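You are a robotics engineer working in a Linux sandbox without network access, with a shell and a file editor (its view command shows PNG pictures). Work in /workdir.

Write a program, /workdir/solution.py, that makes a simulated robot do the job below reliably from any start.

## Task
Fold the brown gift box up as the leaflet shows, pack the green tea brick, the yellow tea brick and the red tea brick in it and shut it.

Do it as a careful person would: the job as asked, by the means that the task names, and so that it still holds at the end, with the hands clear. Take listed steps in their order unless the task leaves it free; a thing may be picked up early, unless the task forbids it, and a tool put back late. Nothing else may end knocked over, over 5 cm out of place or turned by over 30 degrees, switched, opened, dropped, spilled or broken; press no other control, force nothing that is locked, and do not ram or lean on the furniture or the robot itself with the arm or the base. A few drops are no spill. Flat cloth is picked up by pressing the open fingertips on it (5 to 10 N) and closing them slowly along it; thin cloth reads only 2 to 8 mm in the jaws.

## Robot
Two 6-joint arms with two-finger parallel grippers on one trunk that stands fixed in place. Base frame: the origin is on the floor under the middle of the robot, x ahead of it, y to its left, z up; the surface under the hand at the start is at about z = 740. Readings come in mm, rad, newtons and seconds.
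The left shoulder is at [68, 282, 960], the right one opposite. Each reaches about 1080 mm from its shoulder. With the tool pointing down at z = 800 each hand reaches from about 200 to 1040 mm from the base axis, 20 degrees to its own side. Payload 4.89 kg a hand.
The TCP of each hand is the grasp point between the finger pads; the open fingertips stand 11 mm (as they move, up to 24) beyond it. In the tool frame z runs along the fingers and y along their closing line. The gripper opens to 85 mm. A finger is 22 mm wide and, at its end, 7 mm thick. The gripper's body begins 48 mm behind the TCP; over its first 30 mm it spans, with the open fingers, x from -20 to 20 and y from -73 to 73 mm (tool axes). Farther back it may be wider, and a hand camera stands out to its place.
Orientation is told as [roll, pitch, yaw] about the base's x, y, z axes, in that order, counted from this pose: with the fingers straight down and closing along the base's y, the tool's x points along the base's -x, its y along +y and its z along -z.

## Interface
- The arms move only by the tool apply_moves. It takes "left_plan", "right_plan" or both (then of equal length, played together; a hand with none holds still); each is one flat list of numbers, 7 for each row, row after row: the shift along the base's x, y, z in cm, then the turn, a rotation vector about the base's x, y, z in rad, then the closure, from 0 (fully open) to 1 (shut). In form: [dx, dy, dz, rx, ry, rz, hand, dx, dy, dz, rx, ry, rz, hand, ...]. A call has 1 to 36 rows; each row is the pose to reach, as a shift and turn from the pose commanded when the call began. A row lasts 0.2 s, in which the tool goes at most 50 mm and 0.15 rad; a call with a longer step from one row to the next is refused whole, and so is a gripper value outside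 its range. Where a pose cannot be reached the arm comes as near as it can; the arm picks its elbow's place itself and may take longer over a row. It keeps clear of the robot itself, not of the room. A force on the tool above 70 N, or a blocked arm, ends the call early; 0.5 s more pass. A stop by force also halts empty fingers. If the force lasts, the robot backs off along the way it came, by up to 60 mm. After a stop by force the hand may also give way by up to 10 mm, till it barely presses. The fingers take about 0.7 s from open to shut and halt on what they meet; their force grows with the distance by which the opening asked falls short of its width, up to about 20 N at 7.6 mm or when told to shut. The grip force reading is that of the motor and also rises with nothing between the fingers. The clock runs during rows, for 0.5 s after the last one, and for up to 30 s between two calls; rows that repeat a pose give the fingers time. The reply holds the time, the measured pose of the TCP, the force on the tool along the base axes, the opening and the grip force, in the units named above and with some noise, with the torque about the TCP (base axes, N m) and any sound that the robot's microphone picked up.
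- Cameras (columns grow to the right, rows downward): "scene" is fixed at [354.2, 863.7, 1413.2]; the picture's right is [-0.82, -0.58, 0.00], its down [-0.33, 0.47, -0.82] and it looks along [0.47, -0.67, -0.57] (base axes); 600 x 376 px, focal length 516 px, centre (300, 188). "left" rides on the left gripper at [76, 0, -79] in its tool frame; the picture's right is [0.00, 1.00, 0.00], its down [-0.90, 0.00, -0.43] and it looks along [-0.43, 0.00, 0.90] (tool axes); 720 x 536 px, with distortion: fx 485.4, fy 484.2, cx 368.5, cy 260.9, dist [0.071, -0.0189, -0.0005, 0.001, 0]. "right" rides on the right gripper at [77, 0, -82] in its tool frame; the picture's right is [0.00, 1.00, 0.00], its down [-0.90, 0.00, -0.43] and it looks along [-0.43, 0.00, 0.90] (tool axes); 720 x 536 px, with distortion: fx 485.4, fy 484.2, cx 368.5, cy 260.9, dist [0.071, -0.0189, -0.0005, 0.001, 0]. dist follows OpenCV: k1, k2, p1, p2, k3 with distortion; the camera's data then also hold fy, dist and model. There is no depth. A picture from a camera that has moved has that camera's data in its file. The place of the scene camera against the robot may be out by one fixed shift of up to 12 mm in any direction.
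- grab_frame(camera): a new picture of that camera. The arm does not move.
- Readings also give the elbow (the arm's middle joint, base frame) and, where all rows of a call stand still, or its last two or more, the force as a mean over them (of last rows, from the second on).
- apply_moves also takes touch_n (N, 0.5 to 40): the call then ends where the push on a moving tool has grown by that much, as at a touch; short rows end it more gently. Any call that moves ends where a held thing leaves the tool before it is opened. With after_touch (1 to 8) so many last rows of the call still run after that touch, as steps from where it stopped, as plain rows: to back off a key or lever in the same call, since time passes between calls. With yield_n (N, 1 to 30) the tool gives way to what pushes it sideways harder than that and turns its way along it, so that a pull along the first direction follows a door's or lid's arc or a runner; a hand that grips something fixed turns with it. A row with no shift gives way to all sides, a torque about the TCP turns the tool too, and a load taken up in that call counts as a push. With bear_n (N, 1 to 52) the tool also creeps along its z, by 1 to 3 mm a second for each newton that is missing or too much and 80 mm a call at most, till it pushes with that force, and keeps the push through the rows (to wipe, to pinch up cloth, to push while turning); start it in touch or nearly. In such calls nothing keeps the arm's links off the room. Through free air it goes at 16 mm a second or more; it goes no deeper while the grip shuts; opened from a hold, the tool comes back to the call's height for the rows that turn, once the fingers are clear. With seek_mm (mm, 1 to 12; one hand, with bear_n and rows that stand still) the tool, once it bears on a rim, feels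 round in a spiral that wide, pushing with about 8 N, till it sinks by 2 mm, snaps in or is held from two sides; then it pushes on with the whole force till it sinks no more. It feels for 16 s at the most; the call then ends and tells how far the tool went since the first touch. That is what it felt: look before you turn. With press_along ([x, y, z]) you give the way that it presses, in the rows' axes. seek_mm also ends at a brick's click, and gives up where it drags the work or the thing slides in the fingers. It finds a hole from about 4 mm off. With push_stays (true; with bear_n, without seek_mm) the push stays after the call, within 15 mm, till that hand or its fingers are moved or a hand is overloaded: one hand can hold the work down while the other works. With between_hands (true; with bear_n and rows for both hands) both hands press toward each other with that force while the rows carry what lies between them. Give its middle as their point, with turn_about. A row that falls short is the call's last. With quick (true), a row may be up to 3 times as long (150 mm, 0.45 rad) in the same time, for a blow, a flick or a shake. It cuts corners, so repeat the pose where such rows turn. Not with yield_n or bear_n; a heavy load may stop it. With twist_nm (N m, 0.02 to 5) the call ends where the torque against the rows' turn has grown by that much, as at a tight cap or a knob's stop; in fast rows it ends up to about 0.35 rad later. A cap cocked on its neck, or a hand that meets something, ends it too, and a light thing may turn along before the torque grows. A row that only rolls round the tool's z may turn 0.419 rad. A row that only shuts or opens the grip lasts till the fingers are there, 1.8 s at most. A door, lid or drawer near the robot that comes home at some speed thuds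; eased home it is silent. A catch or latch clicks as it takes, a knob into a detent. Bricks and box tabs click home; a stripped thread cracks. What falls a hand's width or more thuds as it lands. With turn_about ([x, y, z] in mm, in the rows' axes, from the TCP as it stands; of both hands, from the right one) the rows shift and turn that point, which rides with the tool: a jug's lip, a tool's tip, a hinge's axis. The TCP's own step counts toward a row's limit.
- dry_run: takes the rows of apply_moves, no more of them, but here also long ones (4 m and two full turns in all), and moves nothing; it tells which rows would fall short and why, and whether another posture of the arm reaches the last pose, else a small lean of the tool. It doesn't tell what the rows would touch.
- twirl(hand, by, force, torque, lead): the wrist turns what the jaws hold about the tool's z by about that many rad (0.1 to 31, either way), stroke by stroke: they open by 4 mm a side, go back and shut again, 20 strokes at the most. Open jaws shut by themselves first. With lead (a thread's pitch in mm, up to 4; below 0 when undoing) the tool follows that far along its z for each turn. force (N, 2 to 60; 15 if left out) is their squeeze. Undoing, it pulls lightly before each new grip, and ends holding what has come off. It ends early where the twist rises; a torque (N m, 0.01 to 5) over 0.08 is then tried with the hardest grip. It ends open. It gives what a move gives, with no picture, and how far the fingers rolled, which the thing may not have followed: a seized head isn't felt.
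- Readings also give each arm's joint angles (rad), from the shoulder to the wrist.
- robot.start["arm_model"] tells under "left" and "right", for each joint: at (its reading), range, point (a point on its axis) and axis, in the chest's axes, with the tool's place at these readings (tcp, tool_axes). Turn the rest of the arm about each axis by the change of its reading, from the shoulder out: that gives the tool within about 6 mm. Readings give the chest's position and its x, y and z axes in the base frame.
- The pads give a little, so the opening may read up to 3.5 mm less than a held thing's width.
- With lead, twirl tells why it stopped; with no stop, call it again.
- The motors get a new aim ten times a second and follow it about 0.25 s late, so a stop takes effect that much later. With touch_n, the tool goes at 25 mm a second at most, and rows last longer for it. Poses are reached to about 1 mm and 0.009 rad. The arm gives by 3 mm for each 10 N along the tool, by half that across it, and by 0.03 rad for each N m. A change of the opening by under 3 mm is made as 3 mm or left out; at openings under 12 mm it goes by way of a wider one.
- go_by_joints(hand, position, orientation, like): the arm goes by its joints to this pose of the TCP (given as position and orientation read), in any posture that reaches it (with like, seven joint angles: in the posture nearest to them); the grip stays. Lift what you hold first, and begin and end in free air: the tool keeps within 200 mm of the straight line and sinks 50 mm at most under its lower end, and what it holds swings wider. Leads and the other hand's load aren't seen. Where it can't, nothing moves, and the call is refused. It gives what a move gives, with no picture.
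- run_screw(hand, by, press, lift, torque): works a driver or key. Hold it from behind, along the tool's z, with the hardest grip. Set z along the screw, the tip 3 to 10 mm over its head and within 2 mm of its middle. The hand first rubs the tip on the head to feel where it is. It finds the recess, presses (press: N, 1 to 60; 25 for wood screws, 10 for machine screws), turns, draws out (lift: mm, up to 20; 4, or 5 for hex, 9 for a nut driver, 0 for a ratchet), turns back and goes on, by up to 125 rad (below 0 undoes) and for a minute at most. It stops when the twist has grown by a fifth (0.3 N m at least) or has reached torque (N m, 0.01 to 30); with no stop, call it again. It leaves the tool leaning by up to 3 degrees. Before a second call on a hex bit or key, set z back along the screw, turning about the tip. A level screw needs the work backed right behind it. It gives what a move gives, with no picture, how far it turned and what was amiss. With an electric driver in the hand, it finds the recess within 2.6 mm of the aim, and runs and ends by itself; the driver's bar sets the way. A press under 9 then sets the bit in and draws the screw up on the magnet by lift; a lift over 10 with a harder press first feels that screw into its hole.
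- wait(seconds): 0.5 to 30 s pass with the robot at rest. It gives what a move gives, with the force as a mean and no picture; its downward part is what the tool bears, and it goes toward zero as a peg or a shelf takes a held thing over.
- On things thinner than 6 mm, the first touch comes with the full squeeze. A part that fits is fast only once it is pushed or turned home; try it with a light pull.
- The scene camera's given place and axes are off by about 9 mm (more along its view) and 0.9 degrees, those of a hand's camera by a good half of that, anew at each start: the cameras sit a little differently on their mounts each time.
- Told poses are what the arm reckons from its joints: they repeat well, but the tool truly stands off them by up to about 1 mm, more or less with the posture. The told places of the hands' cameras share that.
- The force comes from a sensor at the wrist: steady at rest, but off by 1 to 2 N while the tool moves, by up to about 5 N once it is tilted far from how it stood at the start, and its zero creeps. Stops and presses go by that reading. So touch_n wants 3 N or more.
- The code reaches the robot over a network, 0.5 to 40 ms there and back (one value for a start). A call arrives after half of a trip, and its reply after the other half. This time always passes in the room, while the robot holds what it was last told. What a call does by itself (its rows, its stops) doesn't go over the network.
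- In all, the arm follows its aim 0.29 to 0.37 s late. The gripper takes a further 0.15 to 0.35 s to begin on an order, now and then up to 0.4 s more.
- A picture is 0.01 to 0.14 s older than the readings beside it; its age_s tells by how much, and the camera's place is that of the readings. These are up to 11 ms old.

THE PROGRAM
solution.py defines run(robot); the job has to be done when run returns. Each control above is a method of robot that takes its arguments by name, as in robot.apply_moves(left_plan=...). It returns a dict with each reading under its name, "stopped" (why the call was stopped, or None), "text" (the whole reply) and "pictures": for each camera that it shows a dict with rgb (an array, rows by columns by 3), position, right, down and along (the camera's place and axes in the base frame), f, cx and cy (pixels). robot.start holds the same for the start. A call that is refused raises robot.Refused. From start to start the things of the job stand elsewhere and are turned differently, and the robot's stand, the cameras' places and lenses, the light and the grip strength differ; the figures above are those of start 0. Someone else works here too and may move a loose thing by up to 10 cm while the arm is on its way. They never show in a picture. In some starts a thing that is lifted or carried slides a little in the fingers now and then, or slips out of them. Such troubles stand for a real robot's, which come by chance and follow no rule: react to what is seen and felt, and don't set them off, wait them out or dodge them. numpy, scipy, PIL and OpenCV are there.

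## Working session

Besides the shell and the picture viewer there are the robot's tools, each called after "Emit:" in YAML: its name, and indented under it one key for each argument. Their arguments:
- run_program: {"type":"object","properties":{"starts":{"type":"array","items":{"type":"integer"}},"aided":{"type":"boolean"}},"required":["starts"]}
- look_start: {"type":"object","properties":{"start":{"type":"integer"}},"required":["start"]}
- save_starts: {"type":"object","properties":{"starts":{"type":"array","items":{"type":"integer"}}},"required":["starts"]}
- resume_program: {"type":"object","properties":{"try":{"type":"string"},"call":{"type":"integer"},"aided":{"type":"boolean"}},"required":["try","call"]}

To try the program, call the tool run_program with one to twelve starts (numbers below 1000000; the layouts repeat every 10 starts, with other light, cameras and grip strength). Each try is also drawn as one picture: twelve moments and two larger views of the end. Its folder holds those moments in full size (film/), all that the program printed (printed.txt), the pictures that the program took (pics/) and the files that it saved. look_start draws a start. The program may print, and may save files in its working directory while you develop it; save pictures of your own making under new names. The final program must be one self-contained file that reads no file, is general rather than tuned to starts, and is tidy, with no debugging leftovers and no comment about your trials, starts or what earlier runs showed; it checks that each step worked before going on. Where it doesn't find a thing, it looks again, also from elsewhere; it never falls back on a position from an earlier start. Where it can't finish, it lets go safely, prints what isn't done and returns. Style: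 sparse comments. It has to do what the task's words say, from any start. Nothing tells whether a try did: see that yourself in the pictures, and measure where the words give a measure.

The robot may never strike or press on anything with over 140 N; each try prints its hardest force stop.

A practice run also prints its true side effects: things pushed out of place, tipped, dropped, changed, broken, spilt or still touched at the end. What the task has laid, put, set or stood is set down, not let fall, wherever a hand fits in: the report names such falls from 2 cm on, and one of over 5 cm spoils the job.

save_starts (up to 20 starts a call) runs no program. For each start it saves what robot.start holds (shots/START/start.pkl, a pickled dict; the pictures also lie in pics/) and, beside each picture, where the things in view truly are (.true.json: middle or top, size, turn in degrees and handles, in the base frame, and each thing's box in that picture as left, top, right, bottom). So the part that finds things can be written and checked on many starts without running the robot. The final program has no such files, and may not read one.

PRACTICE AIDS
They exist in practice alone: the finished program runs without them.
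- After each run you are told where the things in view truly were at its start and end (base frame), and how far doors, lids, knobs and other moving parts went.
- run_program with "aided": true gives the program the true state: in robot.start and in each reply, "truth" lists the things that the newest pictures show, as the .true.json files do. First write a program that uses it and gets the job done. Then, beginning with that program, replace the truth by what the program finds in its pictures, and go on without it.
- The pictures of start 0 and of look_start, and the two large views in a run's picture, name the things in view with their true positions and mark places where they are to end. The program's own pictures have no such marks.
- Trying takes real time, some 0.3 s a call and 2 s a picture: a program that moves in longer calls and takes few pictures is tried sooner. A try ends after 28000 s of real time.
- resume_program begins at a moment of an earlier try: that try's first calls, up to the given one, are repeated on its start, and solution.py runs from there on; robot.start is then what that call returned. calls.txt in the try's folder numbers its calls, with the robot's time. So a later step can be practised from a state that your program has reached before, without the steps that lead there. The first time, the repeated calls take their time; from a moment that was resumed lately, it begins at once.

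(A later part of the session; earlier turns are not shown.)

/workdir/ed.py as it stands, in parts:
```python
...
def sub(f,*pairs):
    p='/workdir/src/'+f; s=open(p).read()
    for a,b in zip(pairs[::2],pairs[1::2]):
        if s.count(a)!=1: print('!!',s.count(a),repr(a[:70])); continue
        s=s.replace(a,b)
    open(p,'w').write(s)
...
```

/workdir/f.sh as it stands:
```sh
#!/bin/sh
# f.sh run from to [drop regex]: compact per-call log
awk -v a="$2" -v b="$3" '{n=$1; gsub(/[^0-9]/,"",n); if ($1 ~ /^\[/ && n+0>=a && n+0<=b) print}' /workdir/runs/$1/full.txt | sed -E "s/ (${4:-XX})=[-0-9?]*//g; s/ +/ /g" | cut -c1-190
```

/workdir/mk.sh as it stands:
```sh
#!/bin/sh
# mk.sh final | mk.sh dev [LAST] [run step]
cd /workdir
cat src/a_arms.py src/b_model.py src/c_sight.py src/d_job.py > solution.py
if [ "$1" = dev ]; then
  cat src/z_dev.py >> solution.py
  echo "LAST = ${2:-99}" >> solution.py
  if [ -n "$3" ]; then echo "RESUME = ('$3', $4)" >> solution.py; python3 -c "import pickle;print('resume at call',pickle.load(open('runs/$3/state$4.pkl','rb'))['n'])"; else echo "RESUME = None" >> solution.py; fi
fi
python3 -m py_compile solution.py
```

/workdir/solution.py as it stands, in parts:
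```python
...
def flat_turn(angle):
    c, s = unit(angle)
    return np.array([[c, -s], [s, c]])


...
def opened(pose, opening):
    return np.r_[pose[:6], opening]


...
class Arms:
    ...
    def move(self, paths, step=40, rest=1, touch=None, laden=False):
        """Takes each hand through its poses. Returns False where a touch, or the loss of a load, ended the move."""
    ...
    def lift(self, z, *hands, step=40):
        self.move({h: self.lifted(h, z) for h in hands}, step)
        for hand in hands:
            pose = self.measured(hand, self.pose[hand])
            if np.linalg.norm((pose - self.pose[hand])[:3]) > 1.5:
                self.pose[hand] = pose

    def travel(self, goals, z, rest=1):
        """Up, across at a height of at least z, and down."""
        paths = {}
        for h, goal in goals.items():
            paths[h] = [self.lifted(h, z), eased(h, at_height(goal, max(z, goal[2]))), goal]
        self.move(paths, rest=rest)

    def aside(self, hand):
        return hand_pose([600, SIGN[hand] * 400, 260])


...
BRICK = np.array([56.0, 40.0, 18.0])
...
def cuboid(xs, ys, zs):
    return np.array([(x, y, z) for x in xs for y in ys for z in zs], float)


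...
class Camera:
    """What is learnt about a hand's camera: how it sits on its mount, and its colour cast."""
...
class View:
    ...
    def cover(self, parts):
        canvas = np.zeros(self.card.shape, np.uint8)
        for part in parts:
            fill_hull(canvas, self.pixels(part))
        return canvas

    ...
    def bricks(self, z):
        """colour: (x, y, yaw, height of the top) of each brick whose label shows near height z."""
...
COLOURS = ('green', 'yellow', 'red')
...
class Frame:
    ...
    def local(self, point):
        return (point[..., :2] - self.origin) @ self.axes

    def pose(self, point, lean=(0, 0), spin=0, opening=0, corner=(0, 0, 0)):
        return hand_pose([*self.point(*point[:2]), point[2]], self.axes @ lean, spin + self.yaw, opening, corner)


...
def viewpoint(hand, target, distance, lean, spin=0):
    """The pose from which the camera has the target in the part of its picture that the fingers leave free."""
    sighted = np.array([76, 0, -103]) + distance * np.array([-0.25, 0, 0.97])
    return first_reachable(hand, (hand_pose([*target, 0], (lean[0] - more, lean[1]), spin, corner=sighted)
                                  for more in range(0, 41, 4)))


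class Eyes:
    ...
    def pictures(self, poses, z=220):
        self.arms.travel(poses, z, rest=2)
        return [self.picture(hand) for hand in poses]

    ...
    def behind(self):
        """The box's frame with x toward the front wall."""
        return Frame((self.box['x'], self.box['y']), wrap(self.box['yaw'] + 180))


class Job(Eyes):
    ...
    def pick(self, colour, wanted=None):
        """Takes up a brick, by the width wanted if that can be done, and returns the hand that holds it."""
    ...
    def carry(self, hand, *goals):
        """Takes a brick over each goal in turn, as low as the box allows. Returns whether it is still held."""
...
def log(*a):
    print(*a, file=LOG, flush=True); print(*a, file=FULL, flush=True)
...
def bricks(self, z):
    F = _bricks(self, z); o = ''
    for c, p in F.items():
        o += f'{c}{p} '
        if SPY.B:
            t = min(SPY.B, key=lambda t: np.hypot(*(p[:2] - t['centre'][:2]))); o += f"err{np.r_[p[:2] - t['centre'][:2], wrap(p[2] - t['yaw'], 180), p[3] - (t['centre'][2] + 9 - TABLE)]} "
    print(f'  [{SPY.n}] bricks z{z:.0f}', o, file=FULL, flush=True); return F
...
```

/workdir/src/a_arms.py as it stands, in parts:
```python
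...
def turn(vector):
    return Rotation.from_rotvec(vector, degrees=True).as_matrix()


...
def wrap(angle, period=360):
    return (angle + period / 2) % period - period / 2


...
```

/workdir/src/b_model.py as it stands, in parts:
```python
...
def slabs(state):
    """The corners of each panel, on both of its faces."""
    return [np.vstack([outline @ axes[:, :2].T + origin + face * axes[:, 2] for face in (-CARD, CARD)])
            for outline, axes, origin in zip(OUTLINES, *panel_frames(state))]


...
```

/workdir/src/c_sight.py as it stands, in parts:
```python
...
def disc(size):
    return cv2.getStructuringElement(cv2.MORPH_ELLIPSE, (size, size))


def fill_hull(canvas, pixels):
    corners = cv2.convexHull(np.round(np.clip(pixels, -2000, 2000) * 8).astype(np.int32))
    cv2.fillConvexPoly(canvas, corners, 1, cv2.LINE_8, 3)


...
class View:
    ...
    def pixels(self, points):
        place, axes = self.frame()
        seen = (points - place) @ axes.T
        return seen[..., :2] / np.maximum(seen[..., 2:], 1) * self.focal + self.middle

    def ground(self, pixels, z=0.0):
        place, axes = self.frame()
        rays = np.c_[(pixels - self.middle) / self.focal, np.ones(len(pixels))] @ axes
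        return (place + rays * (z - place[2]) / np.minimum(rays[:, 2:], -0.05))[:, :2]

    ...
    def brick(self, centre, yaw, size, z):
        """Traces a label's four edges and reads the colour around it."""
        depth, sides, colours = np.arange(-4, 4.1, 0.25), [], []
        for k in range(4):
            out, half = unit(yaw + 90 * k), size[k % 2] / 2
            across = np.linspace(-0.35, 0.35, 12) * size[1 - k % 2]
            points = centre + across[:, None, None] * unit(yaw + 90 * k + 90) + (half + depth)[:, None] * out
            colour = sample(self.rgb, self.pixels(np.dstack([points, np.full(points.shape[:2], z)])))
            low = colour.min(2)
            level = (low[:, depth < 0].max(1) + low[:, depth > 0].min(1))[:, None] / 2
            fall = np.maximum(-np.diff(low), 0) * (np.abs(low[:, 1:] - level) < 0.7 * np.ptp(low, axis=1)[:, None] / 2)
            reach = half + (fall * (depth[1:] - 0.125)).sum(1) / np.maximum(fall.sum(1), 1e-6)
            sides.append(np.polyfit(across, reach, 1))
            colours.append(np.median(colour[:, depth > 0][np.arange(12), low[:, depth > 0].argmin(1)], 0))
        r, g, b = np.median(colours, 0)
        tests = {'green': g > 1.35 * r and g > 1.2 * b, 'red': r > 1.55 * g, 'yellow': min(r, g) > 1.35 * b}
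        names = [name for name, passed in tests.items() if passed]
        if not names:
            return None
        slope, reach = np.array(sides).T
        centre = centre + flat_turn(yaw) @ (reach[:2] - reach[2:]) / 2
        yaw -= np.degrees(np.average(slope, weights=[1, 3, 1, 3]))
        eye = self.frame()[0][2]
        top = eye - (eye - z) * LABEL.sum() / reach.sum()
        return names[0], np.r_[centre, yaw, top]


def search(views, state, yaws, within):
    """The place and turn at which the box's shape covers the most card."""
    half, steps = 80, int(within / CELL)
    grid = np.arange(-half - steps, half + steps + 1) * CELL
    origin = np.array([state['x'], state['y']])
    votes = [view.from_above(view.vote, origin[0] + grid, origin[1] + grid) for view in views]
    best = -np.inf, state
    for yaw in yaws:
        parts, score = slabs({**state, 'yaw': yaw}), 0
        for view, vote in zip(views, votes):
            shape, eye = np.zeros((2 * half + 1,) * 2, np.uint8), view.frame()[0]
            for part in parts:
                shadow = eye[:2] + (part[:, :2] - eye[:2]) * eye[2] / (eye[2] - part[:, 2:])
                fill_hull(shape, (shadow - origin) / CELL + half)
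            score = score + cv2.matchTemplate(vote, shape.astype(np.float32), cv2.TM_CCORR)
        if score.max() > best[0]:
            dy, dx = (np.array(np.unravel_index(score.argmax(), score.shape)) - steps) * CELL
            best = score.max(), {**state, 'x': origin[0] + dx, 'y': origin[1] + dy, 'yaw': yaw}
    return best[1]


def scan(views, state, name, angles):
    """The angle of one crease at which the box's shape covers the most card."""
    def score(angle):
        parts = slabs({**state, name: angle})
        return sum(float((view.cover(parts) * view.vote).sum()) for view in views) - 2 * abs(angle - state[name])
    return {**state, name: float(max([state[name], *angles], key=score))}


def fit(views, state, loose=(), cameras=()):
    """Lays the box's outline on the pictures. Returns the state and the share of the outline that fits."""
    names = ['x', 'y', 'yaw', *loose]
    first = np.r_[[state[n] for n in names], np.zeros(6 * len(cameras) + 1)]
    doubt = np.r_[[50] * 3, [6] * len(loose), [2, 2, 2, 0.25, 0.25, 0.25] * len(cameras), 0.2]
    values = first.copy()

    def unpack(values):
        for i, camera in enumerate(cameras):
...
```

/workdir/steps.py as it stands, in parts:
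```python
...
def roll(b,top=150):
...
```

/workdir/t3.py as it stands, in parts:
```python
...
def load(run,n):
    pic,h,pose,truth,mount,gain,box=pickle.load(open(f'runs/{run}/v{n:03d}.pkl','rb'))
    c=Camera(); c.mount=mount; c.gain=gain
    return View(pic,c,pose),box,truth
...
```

```bash
cd /workdir && sh f.sh 040_start28 36 52 'BW|FW|IW|LBE|LFE|LW|LS|LID|FL|RBE|RFE|RW|RS|WT'; echo ...; sh f.sh 040_start28 280 302 'BW|FW|IW|LBE|LFE|LW|LS|LID|FL|RBE|RFE|RW|RS|WT'; echo; sh f.sh 040_start22 26 42 'BW|FW|IW|LBE|LFE|LW|LS|LID|FL|RBE|RFE|RW|RS|WT'; cat runs/040_start16/printed.txt; ls runs/040_start16 | grep -v '^v'
```

```text
[36] l:[ 82 352 260] F[ 0.9 -0.3 0.2] r:[ 19 -195 123] F[-0.1 -0.3 0.9] w80.7 box[0 1] -0 
 [37] bricks z18 yellow[934.9 -74.1 60.6 19.7] err[ 1.9 -0.1 -0.4 1.7] 
[38] r:[ 28 -218 39] F[-0.1 0.1 0.8] w80.7 box[0 1] -0 
 [39] bricks z18 yellow[934.9 -74.1 60.6 18.9] err[ 1.9 -0.1 -0.4 0.9] 
[40] r:[ 30 -220 34] F[-0.6 -0. 0.9] w80.7 box[0 1] -0 
[41] r:[ 32 -226 8] F[-0. -0.5 0.8] w80.7 box[0 1] -0 
[42] r:[ 31 -226 10] F[ 0.5 -0.4 -0.2] w55.9 box[0 1] -0 
 [43] STOP stopped in row 5 (right hand): the held thing left the tool; the commanded pose is now the measured one
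[43] r:[ -21 -241 36] F[0.3 0.2 0.5] w45.5 box[0 1] -0 
[44] r:[ -21 -241 36] F[-0. 0.1 0.8] w64.8 box[0 1] -0 
[45] l:[-11 181 330] F[ 1. -0.3 0. ] r:[-281 -140 330] F[ 0.6 -0.2 -0.4] box[0 1] -0 
[48] l:[ 66 116 330] F[1.1 0.2 0.7] r:[-205 -205 330] F[-0.5 -0.1 0.4] box[0 1] -0 
 [50] bricks z18 yellow[931.1 -78. 61.4 23.2] err[ 1.1 -0. -0.6 5.2] red[755.1 338.7 -9. 27.7] err[ 0.1 -0.3 0. 9.7] 
 [50] bricks z18 yellow[929.6 -78.2 62.1 19.4] err[-0.4 -0.2 0.1 1.4] green[ 806.2 -368.9 0.2 21.9] err[1.2 0.1 0.2 3.9] 
 [50] bricks z18 yellow[931. -78.1 61.6 23.8] err[ 1. -0.1 -0.4 5.8] red[759. 337.7 -8.1 -12.8] err[ 4. -1.3 0.9 -30.8] 
 [50] bricks z18 yellow[931. -78.2 61.7 18.7] err[ 1. -0.2 -0.3 0.7] green[ 807.1 -369.5 -0.2 22.8] err[ 2.1 -0.5 -0.2 4.8] 
[51] l:[ 82 352 260] F[ 0.5 -0.5 0.1] r:[ 17 -204 126] F[ 0.2 -0.2 0.6] w80.3 box[0 1] -0 
 [52] bricks z18 yellow[931.8 -78. 61.9 19.8] err[ 1.8 0. -0.1 1.8] 
...
[280] l:[ -1 -14 139] F[ 0.7 -1.3 0.9] box[0 0] -0 
 [281] bricks z21 yellow[707.2 -26.6 0.2 25.9] err[ 0.2 -0.6 0.2 4.9] green[706. 29.3 0.1 25.6] err[ 0. -0.7 0.1 4.6] 
[282] l:[406 -85 127] F[ 1. -1.2 0.5] w64.0 r:[-400 81 260] F[ 0.4 -0.1 0.1] box[0 0] -0 
 [283] bricks z18 red[764.6 409. -0.1 22.7] err[-0.4 -1. -0.1 4.7] 
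[284] l:[408 -86 39] F[-0.1 -1.1 0.8] w64.0 box[0 0] -0 
 [285] bricks z18 red[764.6 409.3 -0.1 19.9] err[-0.4 -0.7 -0.1 1.9] 
[286] l:[408 -86 33] F[ 0.7 -1. 0.3] w64.0 box[0 0] -0 
[287] l:[408 -86 8] F[ 0.7 -1. 0.6] w64.0 box[0 0] -0 
[288] l:[408 -87 8] F[-0.1 -0.5 -0.8] w40.0 box[0 0] -0 
[289] l:[185 -39 36] F[ 0.3 -0.6 0.4] w40.0 box[0 0] -0 
[290] l:[-1 40 73] F[ 0.4 -1.3 0.1] w40.0 box[0 0] -0 
[291] l:[-1 40 73] F[ 0.4 -1.2 0.6] w40.0 box[0 0] -0 
 [292] bricks z83 red[637.1 -1.4 0.2 82.5] err[-1.9 -0.4 0.2 2.5] 
[293] l:[-1 37 73] F[ 1.1 -0.7 -0.4] w40.0 box[0 0] -0 
 [294] STOP stopped in row 17 (left hand): the force on the tool changed by as much as was asked; the commanded pose now l
[294] l:[-1 37 14] F[-0.1 -1.5 1.1] w40.0 box[0 0] -0 
[295] l:[-1 37 13] F[-0. -0.5 1.4] w45.9 box[0 0] -0 
[296] l:[-1 37 70] F[ 0.5 -1.4 0.4] w45.9 box[0 0] -0 
[297] l:[ 72 105 265] F[ 1.5 -1.7 1.8] r:[-151 105 264] F[-1.2 -0.6 0.1] box[0 0] -0 
 [299] fit q1.00 [680.4 0.4 -89.8] err[0.4 0.4 0.2]
 [299] fit q1.00 [680.4 0.4 -89.8] err[0.4 0.4 0.2] |
[300] r:[-400 82 261] F[ 0.2 -0.7 0.1] box[0 0] -0 
[301] l:[ 0 -14 140] F[ 0.6 -0.7 0.4] box[0 0] -0 
 [302] bricks z21 yellow[707.5 -26.4 0.2 25.5] err[ 0.5 -0.4 0.2 4.5] green[706.1 29.6 0.1 25.6] err[ 0.1 -0.4 0.1 4.6] red[642.3 -1.2 0.2 26.6] err[ 0.3 -0.2 0.2 5.6] 

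 [26] bricks z18 yellow[626.8 -77.2 -53.1 21.5] err[ 0.8 -0.2 -0.1 3.5] 
[27] r:[-65 207 39] F[0.2 0.2 0.5] w80.4 box[0 0] -0 
 [28] bricks z18 yellow[627.2 -76.9 -53.2 20.1] err[ 1.2 0.1 -0.2 2.1] 
[29] r:[-64 207 33] F[ 0.4 0.5 -0.2] w80.4 box[0 0] -0 
[30] r:[-64 206 7] F[-0. -0.2 0.1] w80.4 box[0 0] -0 
[31] r:[-65 206 8] F[-0. -0.5 -0.8] w56.0 box[0 0] -0 
 [32] STOP stopped in row 7 (right hand): the held thing left the tool; the commanded pose is now the measured one
[32] r:[-168 187 35] F[-0.5 0.6 -0.1] w46.5 box[0 0] -0 
[33] r:[-168 187 35] F[ 0.1 -0.2 -0.2] w64.4 box[0 0] -0 
[34] l:[221 172 330] F[ 0.4 -0.2 0.4] r:[-197 203 330] F[-0.7 -0.4 0.6] box[0 0] -0 
[37] l:[214 73 330] F[ 0.6 0.2 -0.5] r:[-205 103 330] F[0.8 1. 0.7] box[0 0] -0 
 [39] bricks z18 red[840.7 341.9 -60.7 24.4] err[ 0.7 -0.1 0.3 6.4] 
 [39] bricks z18 green[ 794.8 -298. 69.2 27.6] err[-1.2 -1. 0.2 9.6] yellow[ 640.3 -126.7 -63. 25.4] err[ 0.3 0.3 -0. 7.4] 
 [39] bricks z18 red[841. 342.7 -60.7 24.4] err[1. 0.7 0.3 6.4] 
 [39] bricks z18 green[ 794.5 -297.1 69.3 25.6] err[-1.5 -0.1 0.3 7.6] 
[40] l:[413 199 260] F[ 0.8 -0.8 -0.1] r:[-115 197 127] F[-0.2 0.1 1. ] w80.1 box[0 0] -0 
 [41] bricks z18 yellow[ 640.9 -127.2 -63. 21.5] err[ 0.9 -0.2 -0. 3.5] 
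[42] r:[-115 196 39] F[-0.3 -0.1 -0.4] w80.1 box[0 0] -0 
calls.txt
film
film.png
full.txt
hist.pkl
log.txt
pics
printed.txt
solution.py
state1.pkl
state10.pkl
state11.pkl
state12.pkl
state2.pkl
state3.pkl
state4.pkl
state5.pkl
state6.pkl
state7.pkl
state8.pkl
state9.pkl
```

```bash
cd /workdir && cat ev.py ed.py; sh mk.sh dev 99 040_start27 11; cat > my/exp_drop.py <<'EOF'

def exp(self):
    arms, frame = self.arms, self.behind()
    for colour, x, y in (('green', 26, -78), ('yellow', -28, -92), ('red', -1, 70)):
        width = 40 if colour == 'red' else 56
        hand = self.pick(colour, width)
        grip, spin = arms.pose[hand], -180 if width == BRICK[0] else -90
        start = frame.local(grip)
        way = [(-300, -160, -235), (-70, -160, -235), (x, -140, spin)] if start[0] < -280 else [(*start * min(1, 190 / np.linalg.norm(start)), spin)]
        self.carry(hand, *(frame.pose([a, b, 0], spin=s) for a, b, s in way + [(x, y, spin)]))
        arms.move({hand: opened(arms.pose[hand], width + 10)}, rest=5)
        del self.held[hand]
        arms.lift(120, hand)
        arms.travel({'right': arms.aside('right')}, 220)
        view, = self.pictures({'left': viewpoint('left', frame.origin, 250, (0, 0))})
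        log(colour, view.bricks(21), SPY.B)
STEPS = STEPS[:11] + (('exp', exp),)
EOF
cat my/exp_drop.py >> solution.py
```

```text
"""Lists where bricks or the box moved while not gripped, and how bricks sat in the hand."""
import sys,pickle,glob,numpy as np
for D in sorted(sum((glob.glob('runs/'+a+'*') for a in sys.argv[1:]),[])):
    H=pickle.load(open(D+'/hist.pkl','rb')); out=[]; known=[]; box=None
    for n,Q,T,o,yaw,B in H:
        tips=[q[:3] for q in Q.values()]
        for b in B:
            c=np.array(b['centre']); d=min(np.linalg.norm(c-t) for t in tips)
            if b.get('tilt',0)>4: out.append(f'{n}tilt{b["tilt"]}')
            if d<35: 
                known.append(c); continue
            if known and len(known)>=3 and min(np.linalg.norm(c[:2]-k[:2]) for k in known)>8: out.append(f'{n}new{c.round().astype(int).tolist()}')
            known.append(c)
    print(D,out)
import sys
def sub(f,*pairs):
    p='/workdir/src/'+f; s=open(p).read()
    for a,b in zip(pairs[::2],pairs[1::2]):
        if s.count(a)!=1: print('!!',s.count(a),repr(a[:70])); continue
        s=s.replace(a,b)
    open(p,'w').write(s)
def between(f,start,end,new):
    p='/workdir/src/'+f; s=open(p).read(); a=s.index(start); b=s.index(end,a+1)
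    open(p,'w').write(s[:a]+new+s[b:])
resume at call 206
```

Emit:
resume_program:
  try: "040_start27"
  call: 206
  aided: true

```text
start 27: the program ran to its end; ended at 793 s after 44 calls; force stops 0; side effects: tea brick yellow was dropped, not set down; tea brick green was dropped, not set down; tea brick was let fall 6 cm into its place; tea brick was let fall 15 cm into its place; tea brick was let fall 4 cm into its place; picture: runs/041_start27/film.png
truly, at the start (base frame, mm): brown gift box middle [774.0, 102.0, 741.0], turned -159.0 degrees; tea brick middle [736.0, -190.0, 749.0], turned 12.0 degrees; brown gift box inside top [775.0, 101.0, 743.0], turned -159.0 degrees; tea brick middle [811.0, -279.0, 749.0], turned 98.0 degrees; tea brick middle [908.0, 383.0, 749.0], turned 78.0 degrees; brown gift box right back ear middle [703.0, -17.0, 741.0], turned to 0.0 degrees (shut 90.0, open 0.0); brown gift box right lid wing middle [742.0, -93.0, 741.0], turned to 0.0 degrees (shut 90.0, open 0.0); brown gift box right side middle [672.0, 64.0, 741.0], turned to 0.0 degrees (shut 90.0, open 0.0); brown gift box inner wall middle [725.0, 231.0, 741.0], turned to 0.0 degrees (shut 90.0, open 0.0); brown gift box wall top middle [734.0, 208.0, 741.0], turned to -0.0 degrees (shut 90.0, open 0.0); brown gift box right front ear middle [641.0, 147.0, 741.0], turned to -0.0 degrees (shut 90.0, open 0.0); brown gift box front wall middle [744.0, 183.0, 741.0], turned to -0.0 degrees (shut 90.0, open 0.0); brown gift box lid middle [833.0, -55.0, 741.0], turned to -0.0 degrees (shut 90.0, open 0.0); brown gift box back wall middle [805.0, 21.0, 741.0], turned to -0.0 degrees (shut 90.0, open 0.0); brown gift box lid flap middle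 [861.0, -127.0, 741.0], turned to 0.0 degrees (shut 90.0, open 0.0); brown gift box left front ear middle [845.0, 224.0, 741.0], turned to -0.0 degrees (shut 90.0, open 0.0)
truly, at the end (base frame, mm): 
truly, parts that move: brown gift box right back ear turns from 90 (shut) to 0 (open) degrees: 0 at the start, -44.8 to 149.9 on the way, 89.3 at the end; brown gift box right lid wing turns from 90 (shut) to 0 (open) degrees: 0 at the start, 0 to 152.9 on the way, 91.4 at the end; brown gift box right side turns from 90 (shut) to 0 (open) degrees: 0 at the start, 0 to 150.5 on the way, 89.9 at the end; brown gift box inner wall turns from 90 (shut) to 0 (open) degrees: 0 at the start, 0 to 109.4 on the way, 94.1 at the end; brown gift box wall top turns from 90 (shut) to 0 (open) degrees: -0 at the start, -0 to 98.4 on the way, 85 at the end; brown gift box right front ear turns from 90 (shut) to 0 (open) degrees: -0 at the start, -44.8 to 140.7 on the way, 89.6 at the end; brown gift box front wall turns from 90 (shut) to 0 (open) degrees: -0 at the start, -0.1 to 91.6 on the way, 89.4 at the end; brown gift box lid turns from 90 (shut) to 0 (open) degrees: -0 at the start, -1.3 to 12.2 on the way, 0.6 at the end
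```

```bash
cd /workdir && cat runs/041_start27/log.txt | cut -c1-900; sh f.sh 041_start27 206 260 'BW|FW|IW|LBE|LFE|LW|LS|LID|FL|RBE|RFE|RW|RS|WT' | grep -v bricks | tail -40; ls runs/041_start27/pics | tail -30
```

```text
== 11 exp from call 206
green {} [{'name': 'tea brick', 'centre': [705.0, 25.0, 752.0], 'size': [56.0, 40.0, 18.0], 'yaw': -180.0, 'tilt': 180, 'foot_top_z': [743.0, 761.0]}, {'name': 'tea brick', 'centre': [811.0, -279.0, 749.0], 'size': [56.0, 40.0, 18.0], 'yaw': 98.0, 'tilt': 0, 'foot_top_z': [740.0, 758.0]}, {'name': 'tea brick', 'centre': [908.0, 383.0, 749.0], 'size': [56.0, 40.0, 18.0], 'yaw': 78.0, 'tilt': 0, 'foot_top_z': [740.0, 758.0]}]
  [232] TEXT ['heard: thud']
yellow {} [{'name': 'tea brick', 'centre': [705.0, 25.0, 752.0], 'size': [56.0, 40.0, 18.0], 'yaw': -180.0, 'tilt': 180, 'foot_top_z': [743.0, 761.0]}, {'name': 'tea brick', 'centre': [772.0, -27.0, 919.0], 'size': [56.0, 40.0, 18.0], 'yaw': 0.0, 'tilt': 0, 'foot_top_z': [909.0, 928.0]}, {'name': 'tea brick', 'centre': [908.0, 383.0, 749.0], 'size': [56.0, 40.0, 18.0], 'yaw': 78.0, 'tilt': 0, 'foot_top_z': [740.0, 758.0]}]
red {} [{'name': 'tea brick', 'centre': [705.0, 25.0, 752.0], 'size': [56.0, 40.0, 18.0], 'yaw': -180.0, 'tilt': 180, 'foot_top_z': [743.0, 761.0]}, {'name': 'tea brick', 'centre': [772.0, -27.0, 919.0], 'size': [56.0, 40.0, 18.0], 'yaw': 0.0, 'tilt': 0, 'foot_top_z': [909.0, 928.0]}, {'name': 'tea brick', 'centre': [908.0, 383.0, 749.0], 'size': [56.0, 40.0, 18.0], 'yaw': 78.0, 'tilt': 0, 'foot_top_z': [740.0, 758.0]}]
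END 250 79s BW=46 FW=89 IW=94 LBE=89 LFE=90 LW=90 LS=90 FL=58 RBE=89? RFE=90? RW=91 RS=90? WT=85
[207] l:[400 76 260] F[-0.7 0.5 -0.4] r:[-370 -62 127] F[ 0.4 -0.1 -0.3] w80.2 box[ 0 -1] -0 
[209] r:[-369 -63 39] F[0.3 0.2 0.1] w80.2 box[ 0 -1] -0 
[211] r:[-369 -63 33] F[ 0.4 0.2 -0.3] w80.2 box[ 0 -1] -0 
[212] r:[-369 -62 7] F[ 0.3 0.2 -0.5] w80.2 box[ 0 -1] -0 
[213] r:[-369 -63 9] F[-0.3 0.6 -1.1] w55.9 box[ 0 -1] -0 
[214] r:[-300 -160 37] F[ 0.1 0.7 -0.8] w55.9 box[ 0 -1] -0 
[215] r:[ -70 -160 36] F[ 0.3 0.3 -1. ] w55.9 box[ 0 -1] -0 
[216] r:[ 26 -140 36] F[ 0.3 0.3 -0.9] w55.9 box[ 0 -1] -0 
[217] r:[ 26 -78 74] F[ 0.5 -0.1 -1.2] w55.9 box[ 0 -1] -0 
[218] r:[ 26 -78 72] F[ 0.6 0.2 -0.4] w66.1 box[ 0 -1] -0 
[219] r:[ 26 -78 120] F[ 0.7 -0.1 -0.7] w66.1 box[ 0 -1] -0 
[220] r:[-399 82 260] F[ 1.1 0.2 -0.5] box[ 0 -1] -0 
[221] l:[ 0 -14 140] F[-0.2 0.2 -0.5] box[ 0 -1] -0 
[223] l:[400 76 260] F[ 0.1 -0. -0.3] r:[-277 -130 127] F[0.5 0.2 0.1] w80.6 box[ 0 -1] -0 
[225] r:[-279 -130 39] F[ 0.3 0.4 -0.3] w80.6 box[ 0 -1] -0 
[227] r:[-279 -130 34] F[ 0.6 0.1 -0.2] w80.6 box[ 0 -1] -0 
[228] r:[-279 -130 7] F[ 0.4 0.5 -0.5] w80.6 box[ 0 -1] -0 
[229] r:[-279 -130 8] F[ 1.2 0.4 -0.5] w55.9 box[ 0 -1] -0 
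[230] r:[-172 -80 176] F[ 0.1 -0.2 -0.8] w55.9 box[ 0 -1] -0 
[231] r:[-28 -92 177] F[-0.1 0.6 -0.8] w55.9 box[ 0 -1] -0 
 [232] TEXT ['heard: thud']
[232] r:[-28 -92 175] F[ 0.3 0.6 -0.6] w66.1 box[ 0 -1] -0 
[233] r:[-28 -92 175] F[ 0.3 1.1 -0.5] w66.1 box[ 0 -1] -0 
[234] r:[-399 82 260] F[ 0.3 -0.2 -0.5] box[ 0 -1] -0 
[235] l:[ 0 -14 140] F[-0.3 0.2 -0.1] box[ 0 -1] -0 
[237] l:[ 386 -230 128] F[ 0. 0.3 -0.1] w64.2 r:[-399 82 260] F[ 1.3 0.3 -0.8] box[ 0 -1] -0 
[239] l:[ 382 -231 39] F[ 0. 0.5 -0.1] w64.2 box[ 0 -1] -0 
[241] l:[ 382 -231 33] F[ 0.2 0.3 -0.1] w64.2 box[ 0 -1] -0 
[242] l:[ 382 -231 7] F[-0.3 0.5 0.5] w64.2 box[ 0 -1] -0 
[243] l:[ 382 -231 8] F[-0.1 0.2 -0.6] w39.9 box[ 0 -1] -0 
[244] l:[162 -98 36] F[ 0.2 0.1 -1.1] w39.9 box[ 0 -1] -0 
[245] l:[-1 70 73] F[ 0.1 0.3 -0.8] w39.9 box[ 0 -1] -0 
[246] l:[-1 70 72] F[ 0. 0.4 -0.4] w50.2 box[ 0 -1] -0 
[247] l:[ -1 70 120] F[ 0.1 0.2 -0.9] w50.2 box[ 0 -1] -0 
[248] r:[-399 82 260] F[ 0.7 0.3 -0.2] box[ 0 -1] -0 
[249] l:[ 0 -14 140] F[ 0. 0.5 -0.1] box[ 0 -1] -0 
251_right.json
251_right.png
253_right.json
253_right.png
255_right.json
255_right.png
268_left.json
268_left.png
270_right.json
270_right.png
272_right.json
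272_right.png
282_left.json
282_left.png
284_left.json
284_left.png
286_left.json
286_left.png
297_left.json
297_left.png
```

```bash
cd /workdir && ls runs/041_start27/pics | grep png | tr '\n' ' '; python3 -c "
import pickle,numpy as np,cv2,glob
fs=['runs/041_start27/v%03d.pkl'%n for n in (222,236,250)]
ims=[np.asarray(pickle.load(open(f,'rb'))[0]['rgb']) for f in fs]
cv2.imwrite('my/drops.png',np.hstack([cv2.resize(i,(600,447)) for i in ims])[...,::-1])
print(pickle.load(open(fs[2],'rb'))[3][:0])
"
```

```text
251_right.png 253_right.png 255_right.png 268_left.png 270_right.png 272_right.png 282_left.png 284_left.png 286_left.png 297_left.png []
```

View /workdir/my/drops.png

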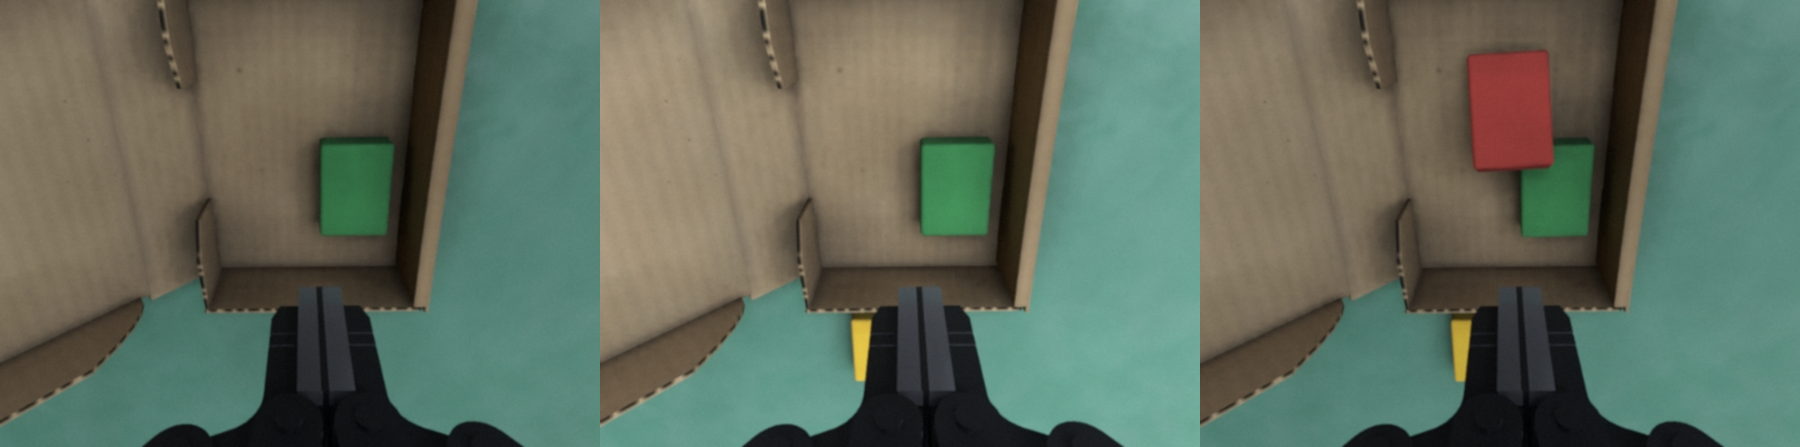

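```bash
cd /workdir && sh mk.sh final && cat > t5.py <<'EOF'
import pickle,glob,numpy as np,cv2,sys
from solution import *
def load(f):
    pic,h,pose,truth,mount,gain,box=pickle.load(open(f,'rb'))
    c=Camera(); c.mount,c.gain=mount,gain
    return View(pic,c,pose),truth,box
if __name__=='__main__':
  for D in sorted(glob.glob('runs/040_*')+glob.glob('runs/037_*')):
    fs=sorted(glob.glob(D+'/v*.pkl'))
    v,truth,box=load(fs[-3]); r,g,b=np.moveaxis(v.rgb+1,-1,0); o=D[-11:]+' '
    F=v.bricks(21); cover=np.zeros(r.shape,np.uint8)
    for c in COLOURS:
        if c not in F: continue
        p=F[c]; P=lambda a,b_,z0,z1: np.c_[cuboid((-a,a),(-b_,b_),(z0,z1))[:,:2]@flat_turn(p[2]).T+p[:2],cuboid((-a,a),(-b_,b_),(z0,z1))[:,2]]
        m=v.cover([P(27,19,3,21)])&(1-v.cover([P(24.5,16,21,21)])); cover|=v.cover([P(31,23,3,23)])
        m=m>0
        q={'green':(g/r,g/b),'yellow':(g/b,r/g),'red':(r/g,g/b)}[c]
        o+=f'{c[0]} '+' '.join('%.2f-%.2f'%tuple(np.percentile(x[m],[10,90])) for x in q)+' | '
    rest=(cover==0)&(v.free>0)&(g>20)
    card=rest&(r>g); mat=rest&(g>1.3*r)
    o+='card g/b %.2f r/g %.2f mat g/b %.2f g/r %.2f'%(np.percentile((g/b)[card],99.5),np.percentile((r/g)[card],99.5),np.percentile((g/b)[mat],99.5),np.percentile((g/r)[mat],99.5))
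    print(o)
EOF
python3 t5.py
```

```text
037_start10 g 1.70-2.21 1.55-1.74 | y 2.34-3.18 1.20-1.28 | r 2.21-2.64 1.01-1.12 | card g/b 1.78 r/g 1.37 mat g/b 1.15 g/r 1.62
037_start12 g 1.73-2.18 1.52-1.70 | y 2.28-2.98 1.19-1.26 | r 2.02-2.47 1.00-1.09 | card g/b 1.86 r/g 1.40 mat g/b 1.14 g/r 1.61
037_start13 g 1.57-2.11 1.49-1.69 | y 2.15-2.82 1.16-1.23 | r 1.95-2.28 1.01-1.11 | card g/b 1.83 r/g 1.38 mat g/b 1.16 g/r 1.62
037_start14 g 1.62-2.15 1.49-1.69 | y 2.37-2.87 1.18-1.27 | r 2.06-2.44 1.00-1.10 | card g/b 1.82 r/g 1.40 mat g/b 1.15 g/r 1.60
037_start15 g 1.77-2.18 1.50-1.67 | y 2.29-2.87 1.17-1.22 | r 2.14-2.40 1.02-1.09 | card g/b 1.57 r/g 1.29 mat g/b 1.15 g/r 1.61
037_start17 g 1.74-2.16 1.52-1.70 | y 2.38-3.11 1.20-1.27 | r 2.24-2.61 1.01-1.10 | card g/b 1.54 r/g 1.31 mat g/b 1.14 g/r 1.60
037_start18 g 1.65-2.20 1.49-1.71 | y 2.23-3.08 1.18-1.25 | r 2.25-2.61 1.02-1.11 | card g/b 1.76 r/g 1.39 mat g/b 1.16 g/r 1.63
037_start19 g 1.75-2.18 1.47-1.67 | y 2.25-3.04 1.21-1.26 | r 2.25-2.61 1.01-1.08 | card g/b 1.54 r/g 1.31 mat g/b 1.14 g/r 1.60
040_start11 g 1.60-2.10 1.49-1.65 | y 2.20-3.09 1.21-1.28 | r 2.27-2.57 1.01-1.13 | card g/b 1.62 r/g 1.37 mat g/b 1.14 g/r 1.57
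040_start16 g 1.61-2.16 1.48-1.67 | y 2.13-2.91 1.17-1.24 | r 2.02-2.40 1.01-1.11 | card g/b 1.86 r/g 1.38 mat g/b 1.16 g/r 1.63
040_start20 g 1.73-2.16 1.53-1.70 | y 2.39-3.24 1.19-1.28 | r 2.19-2.58 1.03-1.14 | card g/b 1.84 r/g 1.41 mat g/b 1.16 g/r 1.65
040_start22 g 1.75-2.20 1.50-1.69 | y 2.23-3.09 1.21-1.28 | r 2.30-2.63 1.01-1.11 | card g/b 1.50 r/g 1.30 mat g/b 1.13 g/r 1.60
040_start23 g 1.70-2.19 1.50-1.69 | y 2.18-3.03 1.19-1.27 | r 2.12-2.56 1.02-1.14 | card g/b 1.77 r/g 1.36 mat g/b 1.15 g/r 1.62
040_start24 g 1.66-2.15 1.49-1.68 | y 2.17-3.09 1.21-1.28 | r 2.33-2.63 1.02-1.12 | card g/b 1.56 r/g 1.34 mat g/b 1.14 g/r 1.58
040_start27 g 1.59-2.19 1.52-1.73 | y 2.21-3.04 1.17-1.26 | r 2.02-2.44 1.01-1.12 | card g/b 1.88 r/g 1.40 mat g/b 1.16 g/r 1.63
040_start28 g 1.66-2.14 1.46-1.69 | y 2.22-2.89 1.17-1.24 | r 2.04-2.39 1.01-1.10 | card g/b 1.75 r/g 1.36 mat g/b 1.15 g/r 1.66
```

```bash
cd /workdir && cp -r src my/src_040 && python3 - <<'EOF'
from ed import *
sub('c_sight.py',
'''        return names[0], np.r_[centre, yaw, top]
''','''        return names[0], np.r_[centre, yaw, top]

    def brick_outline(self, colour, state):
        """The visible part of the outline of the largest patch of a brick's colour."""
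        r, g, b = np.moveaxis(self.rgb, -1, 0)
        patch = {'green': g > 1.3 * np.maximum(r, b) + 5, 'yellow': np.minimum(r, g) > 1.9 * b + 12,
                 'red': r > 1.65 * g + 8}[colour].astype(np.uint8) & self.free
        contours = cv2.findContours(cv2.morphologyEx(patch, cv2.MORPH_OPEN, disc(3)), cv2.RETR_EXTERNAL,
                                    cv2.CHAIN_APPROX_NONE)[0]
        hulls = [cv2.convexHull(contour) for contour in contours]
        patch[:] = 0
        if hulls:
            fill_hull(patch, max(hulls, key=cv2.contourArea))
        known = cv2.erode(self.free, disc(7))
        for part in slabs(state):
            if part[:, 2].max() > 15:
                cv2.polylines(known, [cv2.convexHull(self.pixels(part).astype(np.int32))], True, 0, 9)
        return np.argwhere((patch - cv2.erode(patch, disc(3))) & known)[::3, ::-1]

    def unlabelled_brick(self, colour, z, state):
        """Like bricks, for one that may lie on any of its faces."""
        points = self.brick_outline(colour, state)
        if len(points) < 20:
            return None
        spread = self.ground(points, z)
        if not 30 < np.ptp(spread, axis=0).max() < 130 or spread[:, 0].mean() > 1080:
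            return None

        def misfit(values, size):
            corners = cuboid(*np.outer(size / 2, (-1, 1))) @ turn([0, 0, values[2]]).T
            corners = self.pixels(corners + [*values[:2], values[3] - size[2] / 2])
            hull = corners[cv2.convexHull(corners.astype(np.float32), returnPoints=False)[:, 0]]
            out = (np.roll(hull, -1, 0) - hull)[:, ::-1] * [1, -1]
            gaps = ((points[:, None] - hull) * out).sum(2) / np.linalg.norm(out, axis=1)
            return np.r_[gaps.max(1) + 0.5, (values[3] - size[2] - z + BRICK[2]) / 3]

        fits = [least_squares(misfit, [*spread.mean(0), yaw, z - BRICK[2] + size[2]], args=(size,), loss='soft_l1',
                              max_nfev=25)
                for size in (BRICK, BRICK[[0, 2, 1]], BRICK[[1, 2, 0]]) for yaw in (0, 60, 120)]
        return min(fits, key=lambda found: found.cost).x
''')
EOF
sh mk.sh final && cat > t6.py <<'EOF'
from t5 import *
import time
np.set_printoptions(precision=1,suppress=True,linewidth=200)
for f in ['runs/041_start27/v%03d.pkl'%n for n in (222,236,250)]+sorted(glob.glob('runs/040_start16/v3[0-9]*.pkl'))[:22]:
    v,truth,box=load(f); F=v.bricks(18)
    for c in COLOURS:
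        t=time.time(); p=v.unlabelled_brick(c,18,box)
        if p is not None:
            T=min((t for t in truth if t['name']=='tea brick'),key=lambda t:np.hypot(*(p[:2]-t['centre'][:2])))
            print(f[-8:],c,p,'err',np.r_[p[:2]-T['centre'][:2],wrap(p[2]-T['yaw'],180),p[3]-T['foot_top_z'][1]+740],T['tilt'],'%.2fs'%(time.time()-t), c in F)
EOF
python3 t6.py
```

```text
v222.pkl green [707.8  25.7 180.1  15. ] err [ 2.8  0.7  0.1 -6. ] 180 0.10s FalseTraceback (most recent call last):
  File "/workdir/t6.py", line 9, in <module>
    T=min((t for t in truth if t['name']=='tea brick'),key=lambda t:np.hypot(*(p[:2]-t['centre'][:2])))
ValueError: min() iterable argument is empty
```

```bash
cd /workdir && cat > t6.py <<'EOF'
from t5 import *
import time
np.set_printoptions(precision=1,suppress=True,linewidth=200)
for f in ['runs/041_start27/v%03d.pkl'%n for n in (222,236,250)]+sorted(glob.glob('runs/040_start16/v3[0-9]*.pkl'))[:26]:
    v,truth,box=load(f); F=v.bricks(18)
    for c in COLOURS:
        t=time.time(); p=v.unlabelled_brick(c,18,box)
        if p is not None:
            B=[t for t in truth or [] if t['name']=='tea brick']
            o=''
            if B:
              T=min(B,key=lambda t:np.hypot(*(p[:2]-t['centre'][:2]))); o=np.r_[p[:2]-T['centre'][:2],wrap(p[2]-T['yaw'],180),p[3]-T['foot_top_z'][1]+740],T['tilt']
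            print(f[-8:],c,p,'err',o,'%.2fs'%(time.time()-t), c in F, 'eye',v.place.round())
EOF
python3 t6.py
```

```text
v222.pkl green [707.8  25.7 180.1  15. ] err (array([ 2.8,  0.7,  0.1, -6. ]), 180) 0.10s False eye [616.   0. 245.]
v236.pkl green [708.1  25.8 180.2  14. ] err  0.09s False eye [616.  -0. 245.]
v250.pkl green [709.   26.1   0.1  12.7] err  0.09s False eye [616.   0. 245.]
v250.pkl red [660.8  -0.7   3.1  26.7] err  0.09s False eye [616.   0. 245.]
v302.pkl green [ 810.4 -369.8   90.3   13.2] err (array([ 2.4,  0.2,  0.3, -4.8]), 0) 0.09s True eye [ 729. -369.  221.]
v302.pkl yellow [ 912.6 -369.5  180.1   10.6] err (array([ 7.6,  0.5,  0.1, -7.4]), 0) 0.08s True eye [ 729. -369.  221.]
v304.pkl green [ 810.7 -369.7   90.2   14.5] err (array([ 2.7,  0.3,  0.2, -3.5]), 0) 0.09s True eye [ 732. -370.  133.]
v304.pkl yellow [ 892.  -369.3   90.5   52.9] err (array([-13. ,   0.7, -89.5,  34.9]), 0) 0.09s False eye [ 732. -370.  133.]
v313.pkl green [806.2   4.3   0.3  23.1] err (array([ -0.8, -22.7,   0.3, -62.9]), 0) 0.10s False eye [807. 104. 175.]
v319.pkl green [815.3  26.5   0.5   9.9] err (array([  8.3,  -1.5,   0.5, -11.1]), 0) 0.08s True eye [574. 108. 340.]
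v320.pkl green [814.1  35.6   0.1  12.7] err (array([ 7.1,  7.6,  0.1, -8.3]), 0) 0.08s True eye [ 576. -185.  340.]
v320.pkl red [977.3 506.6   1.5 -60. ] err (array([ 73.3, 135.6,   1.5, -78. ]), 0) 0.12s False eye [ 576. -185.  340.]
v323.pkl green [809.4  30.9  -0.1  16.4] err (array([ 2.4,  2.9, -0.1, -4.6]), 0) 0.10s True eye [717.   2. 245.]
v325.pkl yellow [ 905.7 -371.9  179.9   12.3] err (array([ 0.7, -1.9, -0.1, -5.7]), 0) 0.09s True eye [ 907. -293.  221.]
v327.pkl yellow [ 905.5 -371.9    0.    14.3] err (array([ 0.5, -1.9,  0. , -3.7]), 0) 0.08s True eye [ 906. -292.  133.]
v334.pkl green [815.2  26.2  -0.5   9.9] err (array([  8.2,  -1.8,  -0.5, -11.1]), 0) 0.08s True eye [574. 108. 339.]
v335.pkl green [814.5  36.5  -0.3  11.9] err (array([ 7.5,  8.5, -0.3, -9.1]), 0) 0.09s True eye [ 576. -185.  339.]
v335.pkl yellow [1005.9 -354.1  -29.5  -56.5] err (array([ 78.9, -26.1,   3.5, -74.5]), 0) 0.09s True eye [ 576. -185.  339.]
v335.pkl red [976.3 504.    3.2 -58.9] err (array([ 72.3, 133. ,   3.2, -76.9]), 0) 0.10s False eye [ 576. -185.  339.]
v338.pkl green [809.4  30.7 180.   16.8] err (array([ 2.4,  2.7,  0. , -4.2]), 0) 0.10s True eye [717.   2. 245.]
v340.pkl green [810.8  31.2 179.8  16.4] err (array([ 3.8,  3.2, -0.2, -4.6]), 0) 0.11s True eye [688.   1. 203.]
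v342.pkl green [808.8  30.5 179.6  17.6] err (array([ 1.8,  2.5, -0.4, -3.4]), 0) 0.09s True eye [724.   1. 297.]
v344.pkl green [855.5 -24.2  -4.1 -64.4] err (array([ 48.5, -52.2,  -4.1, -85.4]), 0) 0.10s True eye [562. 211. 435.]
v344.pkl red [933.7 385.6   0.3 -20.6] err (array([ 29.7,  14.6,   0.3, -38.6]), 0) 0.09s True eye [562. 211. 435.]
v345.pkl green [816.2  38.8  -0.1   6.2] err (array([  9.2,  10.8,  -0.1, -14.8]), 0) 0.08s True eye [ 564. -209.  435.]
v345.pkl yellow [ 924.5 -338.9  -24.4   38.9] err (array([ -2.5, -10.9,   8.6,  20.9]), 0) 0.08s True eye [ 564. -209.  435.]
v347.pkl green [812.8  23.6  -0.    9.5] err (array([  5.8,  -4.4,  -0. , -11.5]), 0) 0.08s True eye [634. 211. 407.]
v347.pkl red [929.7 386.5   0.4 -19.6] err (array([ 25.7,  15.5,   0.4, -37.6]), 0) 0.07s True eye [634. 211. 407.]
v348.pkl green [812.2  35.8  -0.1  11.1] err (array([ 5.2,  7.8, -0.1, -9.9]), 0) 0.08s True eye [ 635. -208.  406.]
v348.pkl yellow [ 940.7 -333.   146.4    0.5] err (array([ 13.7,  -5. ,  -0.6, -17.5]), 0) 0.07s True eye [ 635. -208.  406.]
v350.pkl yellow [ 929.  -325.   147.7   11.8] err (array([ 2. ,  3. ,  0.7, -6.2]), 0) 0.09s True eye [ 886. -392.  220.]
v352.pkl yellow [ 928.9 -324.6  -32.7   13.6] err (array([ 1.9,  3.4,  0.3, -4.4]), 0) 0.08s True eye [ 887. -392.  132.]
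v361.pkl green [807.3  29.1 180.1  18.5] err (array([ 0.3,  1.1,  0.1, -2.5]), 0) 0.10s True eye [807.  51. 175.]
v361.pkl yellow [805.7 -48.3   0.2  22.5] err (array([ -1.3, -22.3,   0.2, -63.5]), 0) 0.10s False eye [807.  51. 175.]
v367.pkl green [815.8  25.5  -0.6   9.1] err (array([  8.8,  -2.5,  -0.6, -11.9]), 0) 0.07s True eye [574. 108. 340.]
v367.pkl yellow [819.2 -32.9  -0.9   4.6] err (array([ 11.2,  -6.9,  -0.9, -16.4]), 0) 0.07s True eye [574. 108. 340.]
v368.pkl green [813.7  37.9   2.4  13. ] err (array([ 6.7,  9.9,  2.4, -8. ]), 0) 0.09s True eye [ 576. -185.  339.]
v368.pkl yellow [830.   -9.3  -1.7 -13. ] err (array([ 22. ,  16.7,  -1.7, -34. ]), 0) 0.09s True eye [ 576. -185.  339.]
v368.pkl red [977.  506.4 182.1 -59.5] err (array([ 73. , 135.4,   2.1, -77.5]), 0) 0.09s False eye [ 576. -185.  339.]
v371.pkl green [809.2  30.6 179.7  16.6] err (array([ 2.2,  2.6, -0.3, -4.4]), 0) 0.09s True eye [716.   1. 245.]
v371.pkl yellow [810.7 -24.8 180.3  14.4] err (array([ 2.7,  1.2,  0.3, -6.6]), 0) 0.09s True eye [716.   1. 245.]
v373.pkl red [907.4 372.5 180.4  11.1] err (array([ 3.4,  1.5,  0.4, -6.9]), 0) 0.09s True eye [827. 371. 227.]
v375.pkl red [907.5 373.1   0.3  12.9] err (array([ 3.5,  2.1,  0.3, -5.1]), 0) 0.11s True eye [827. 372. 139.]
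```

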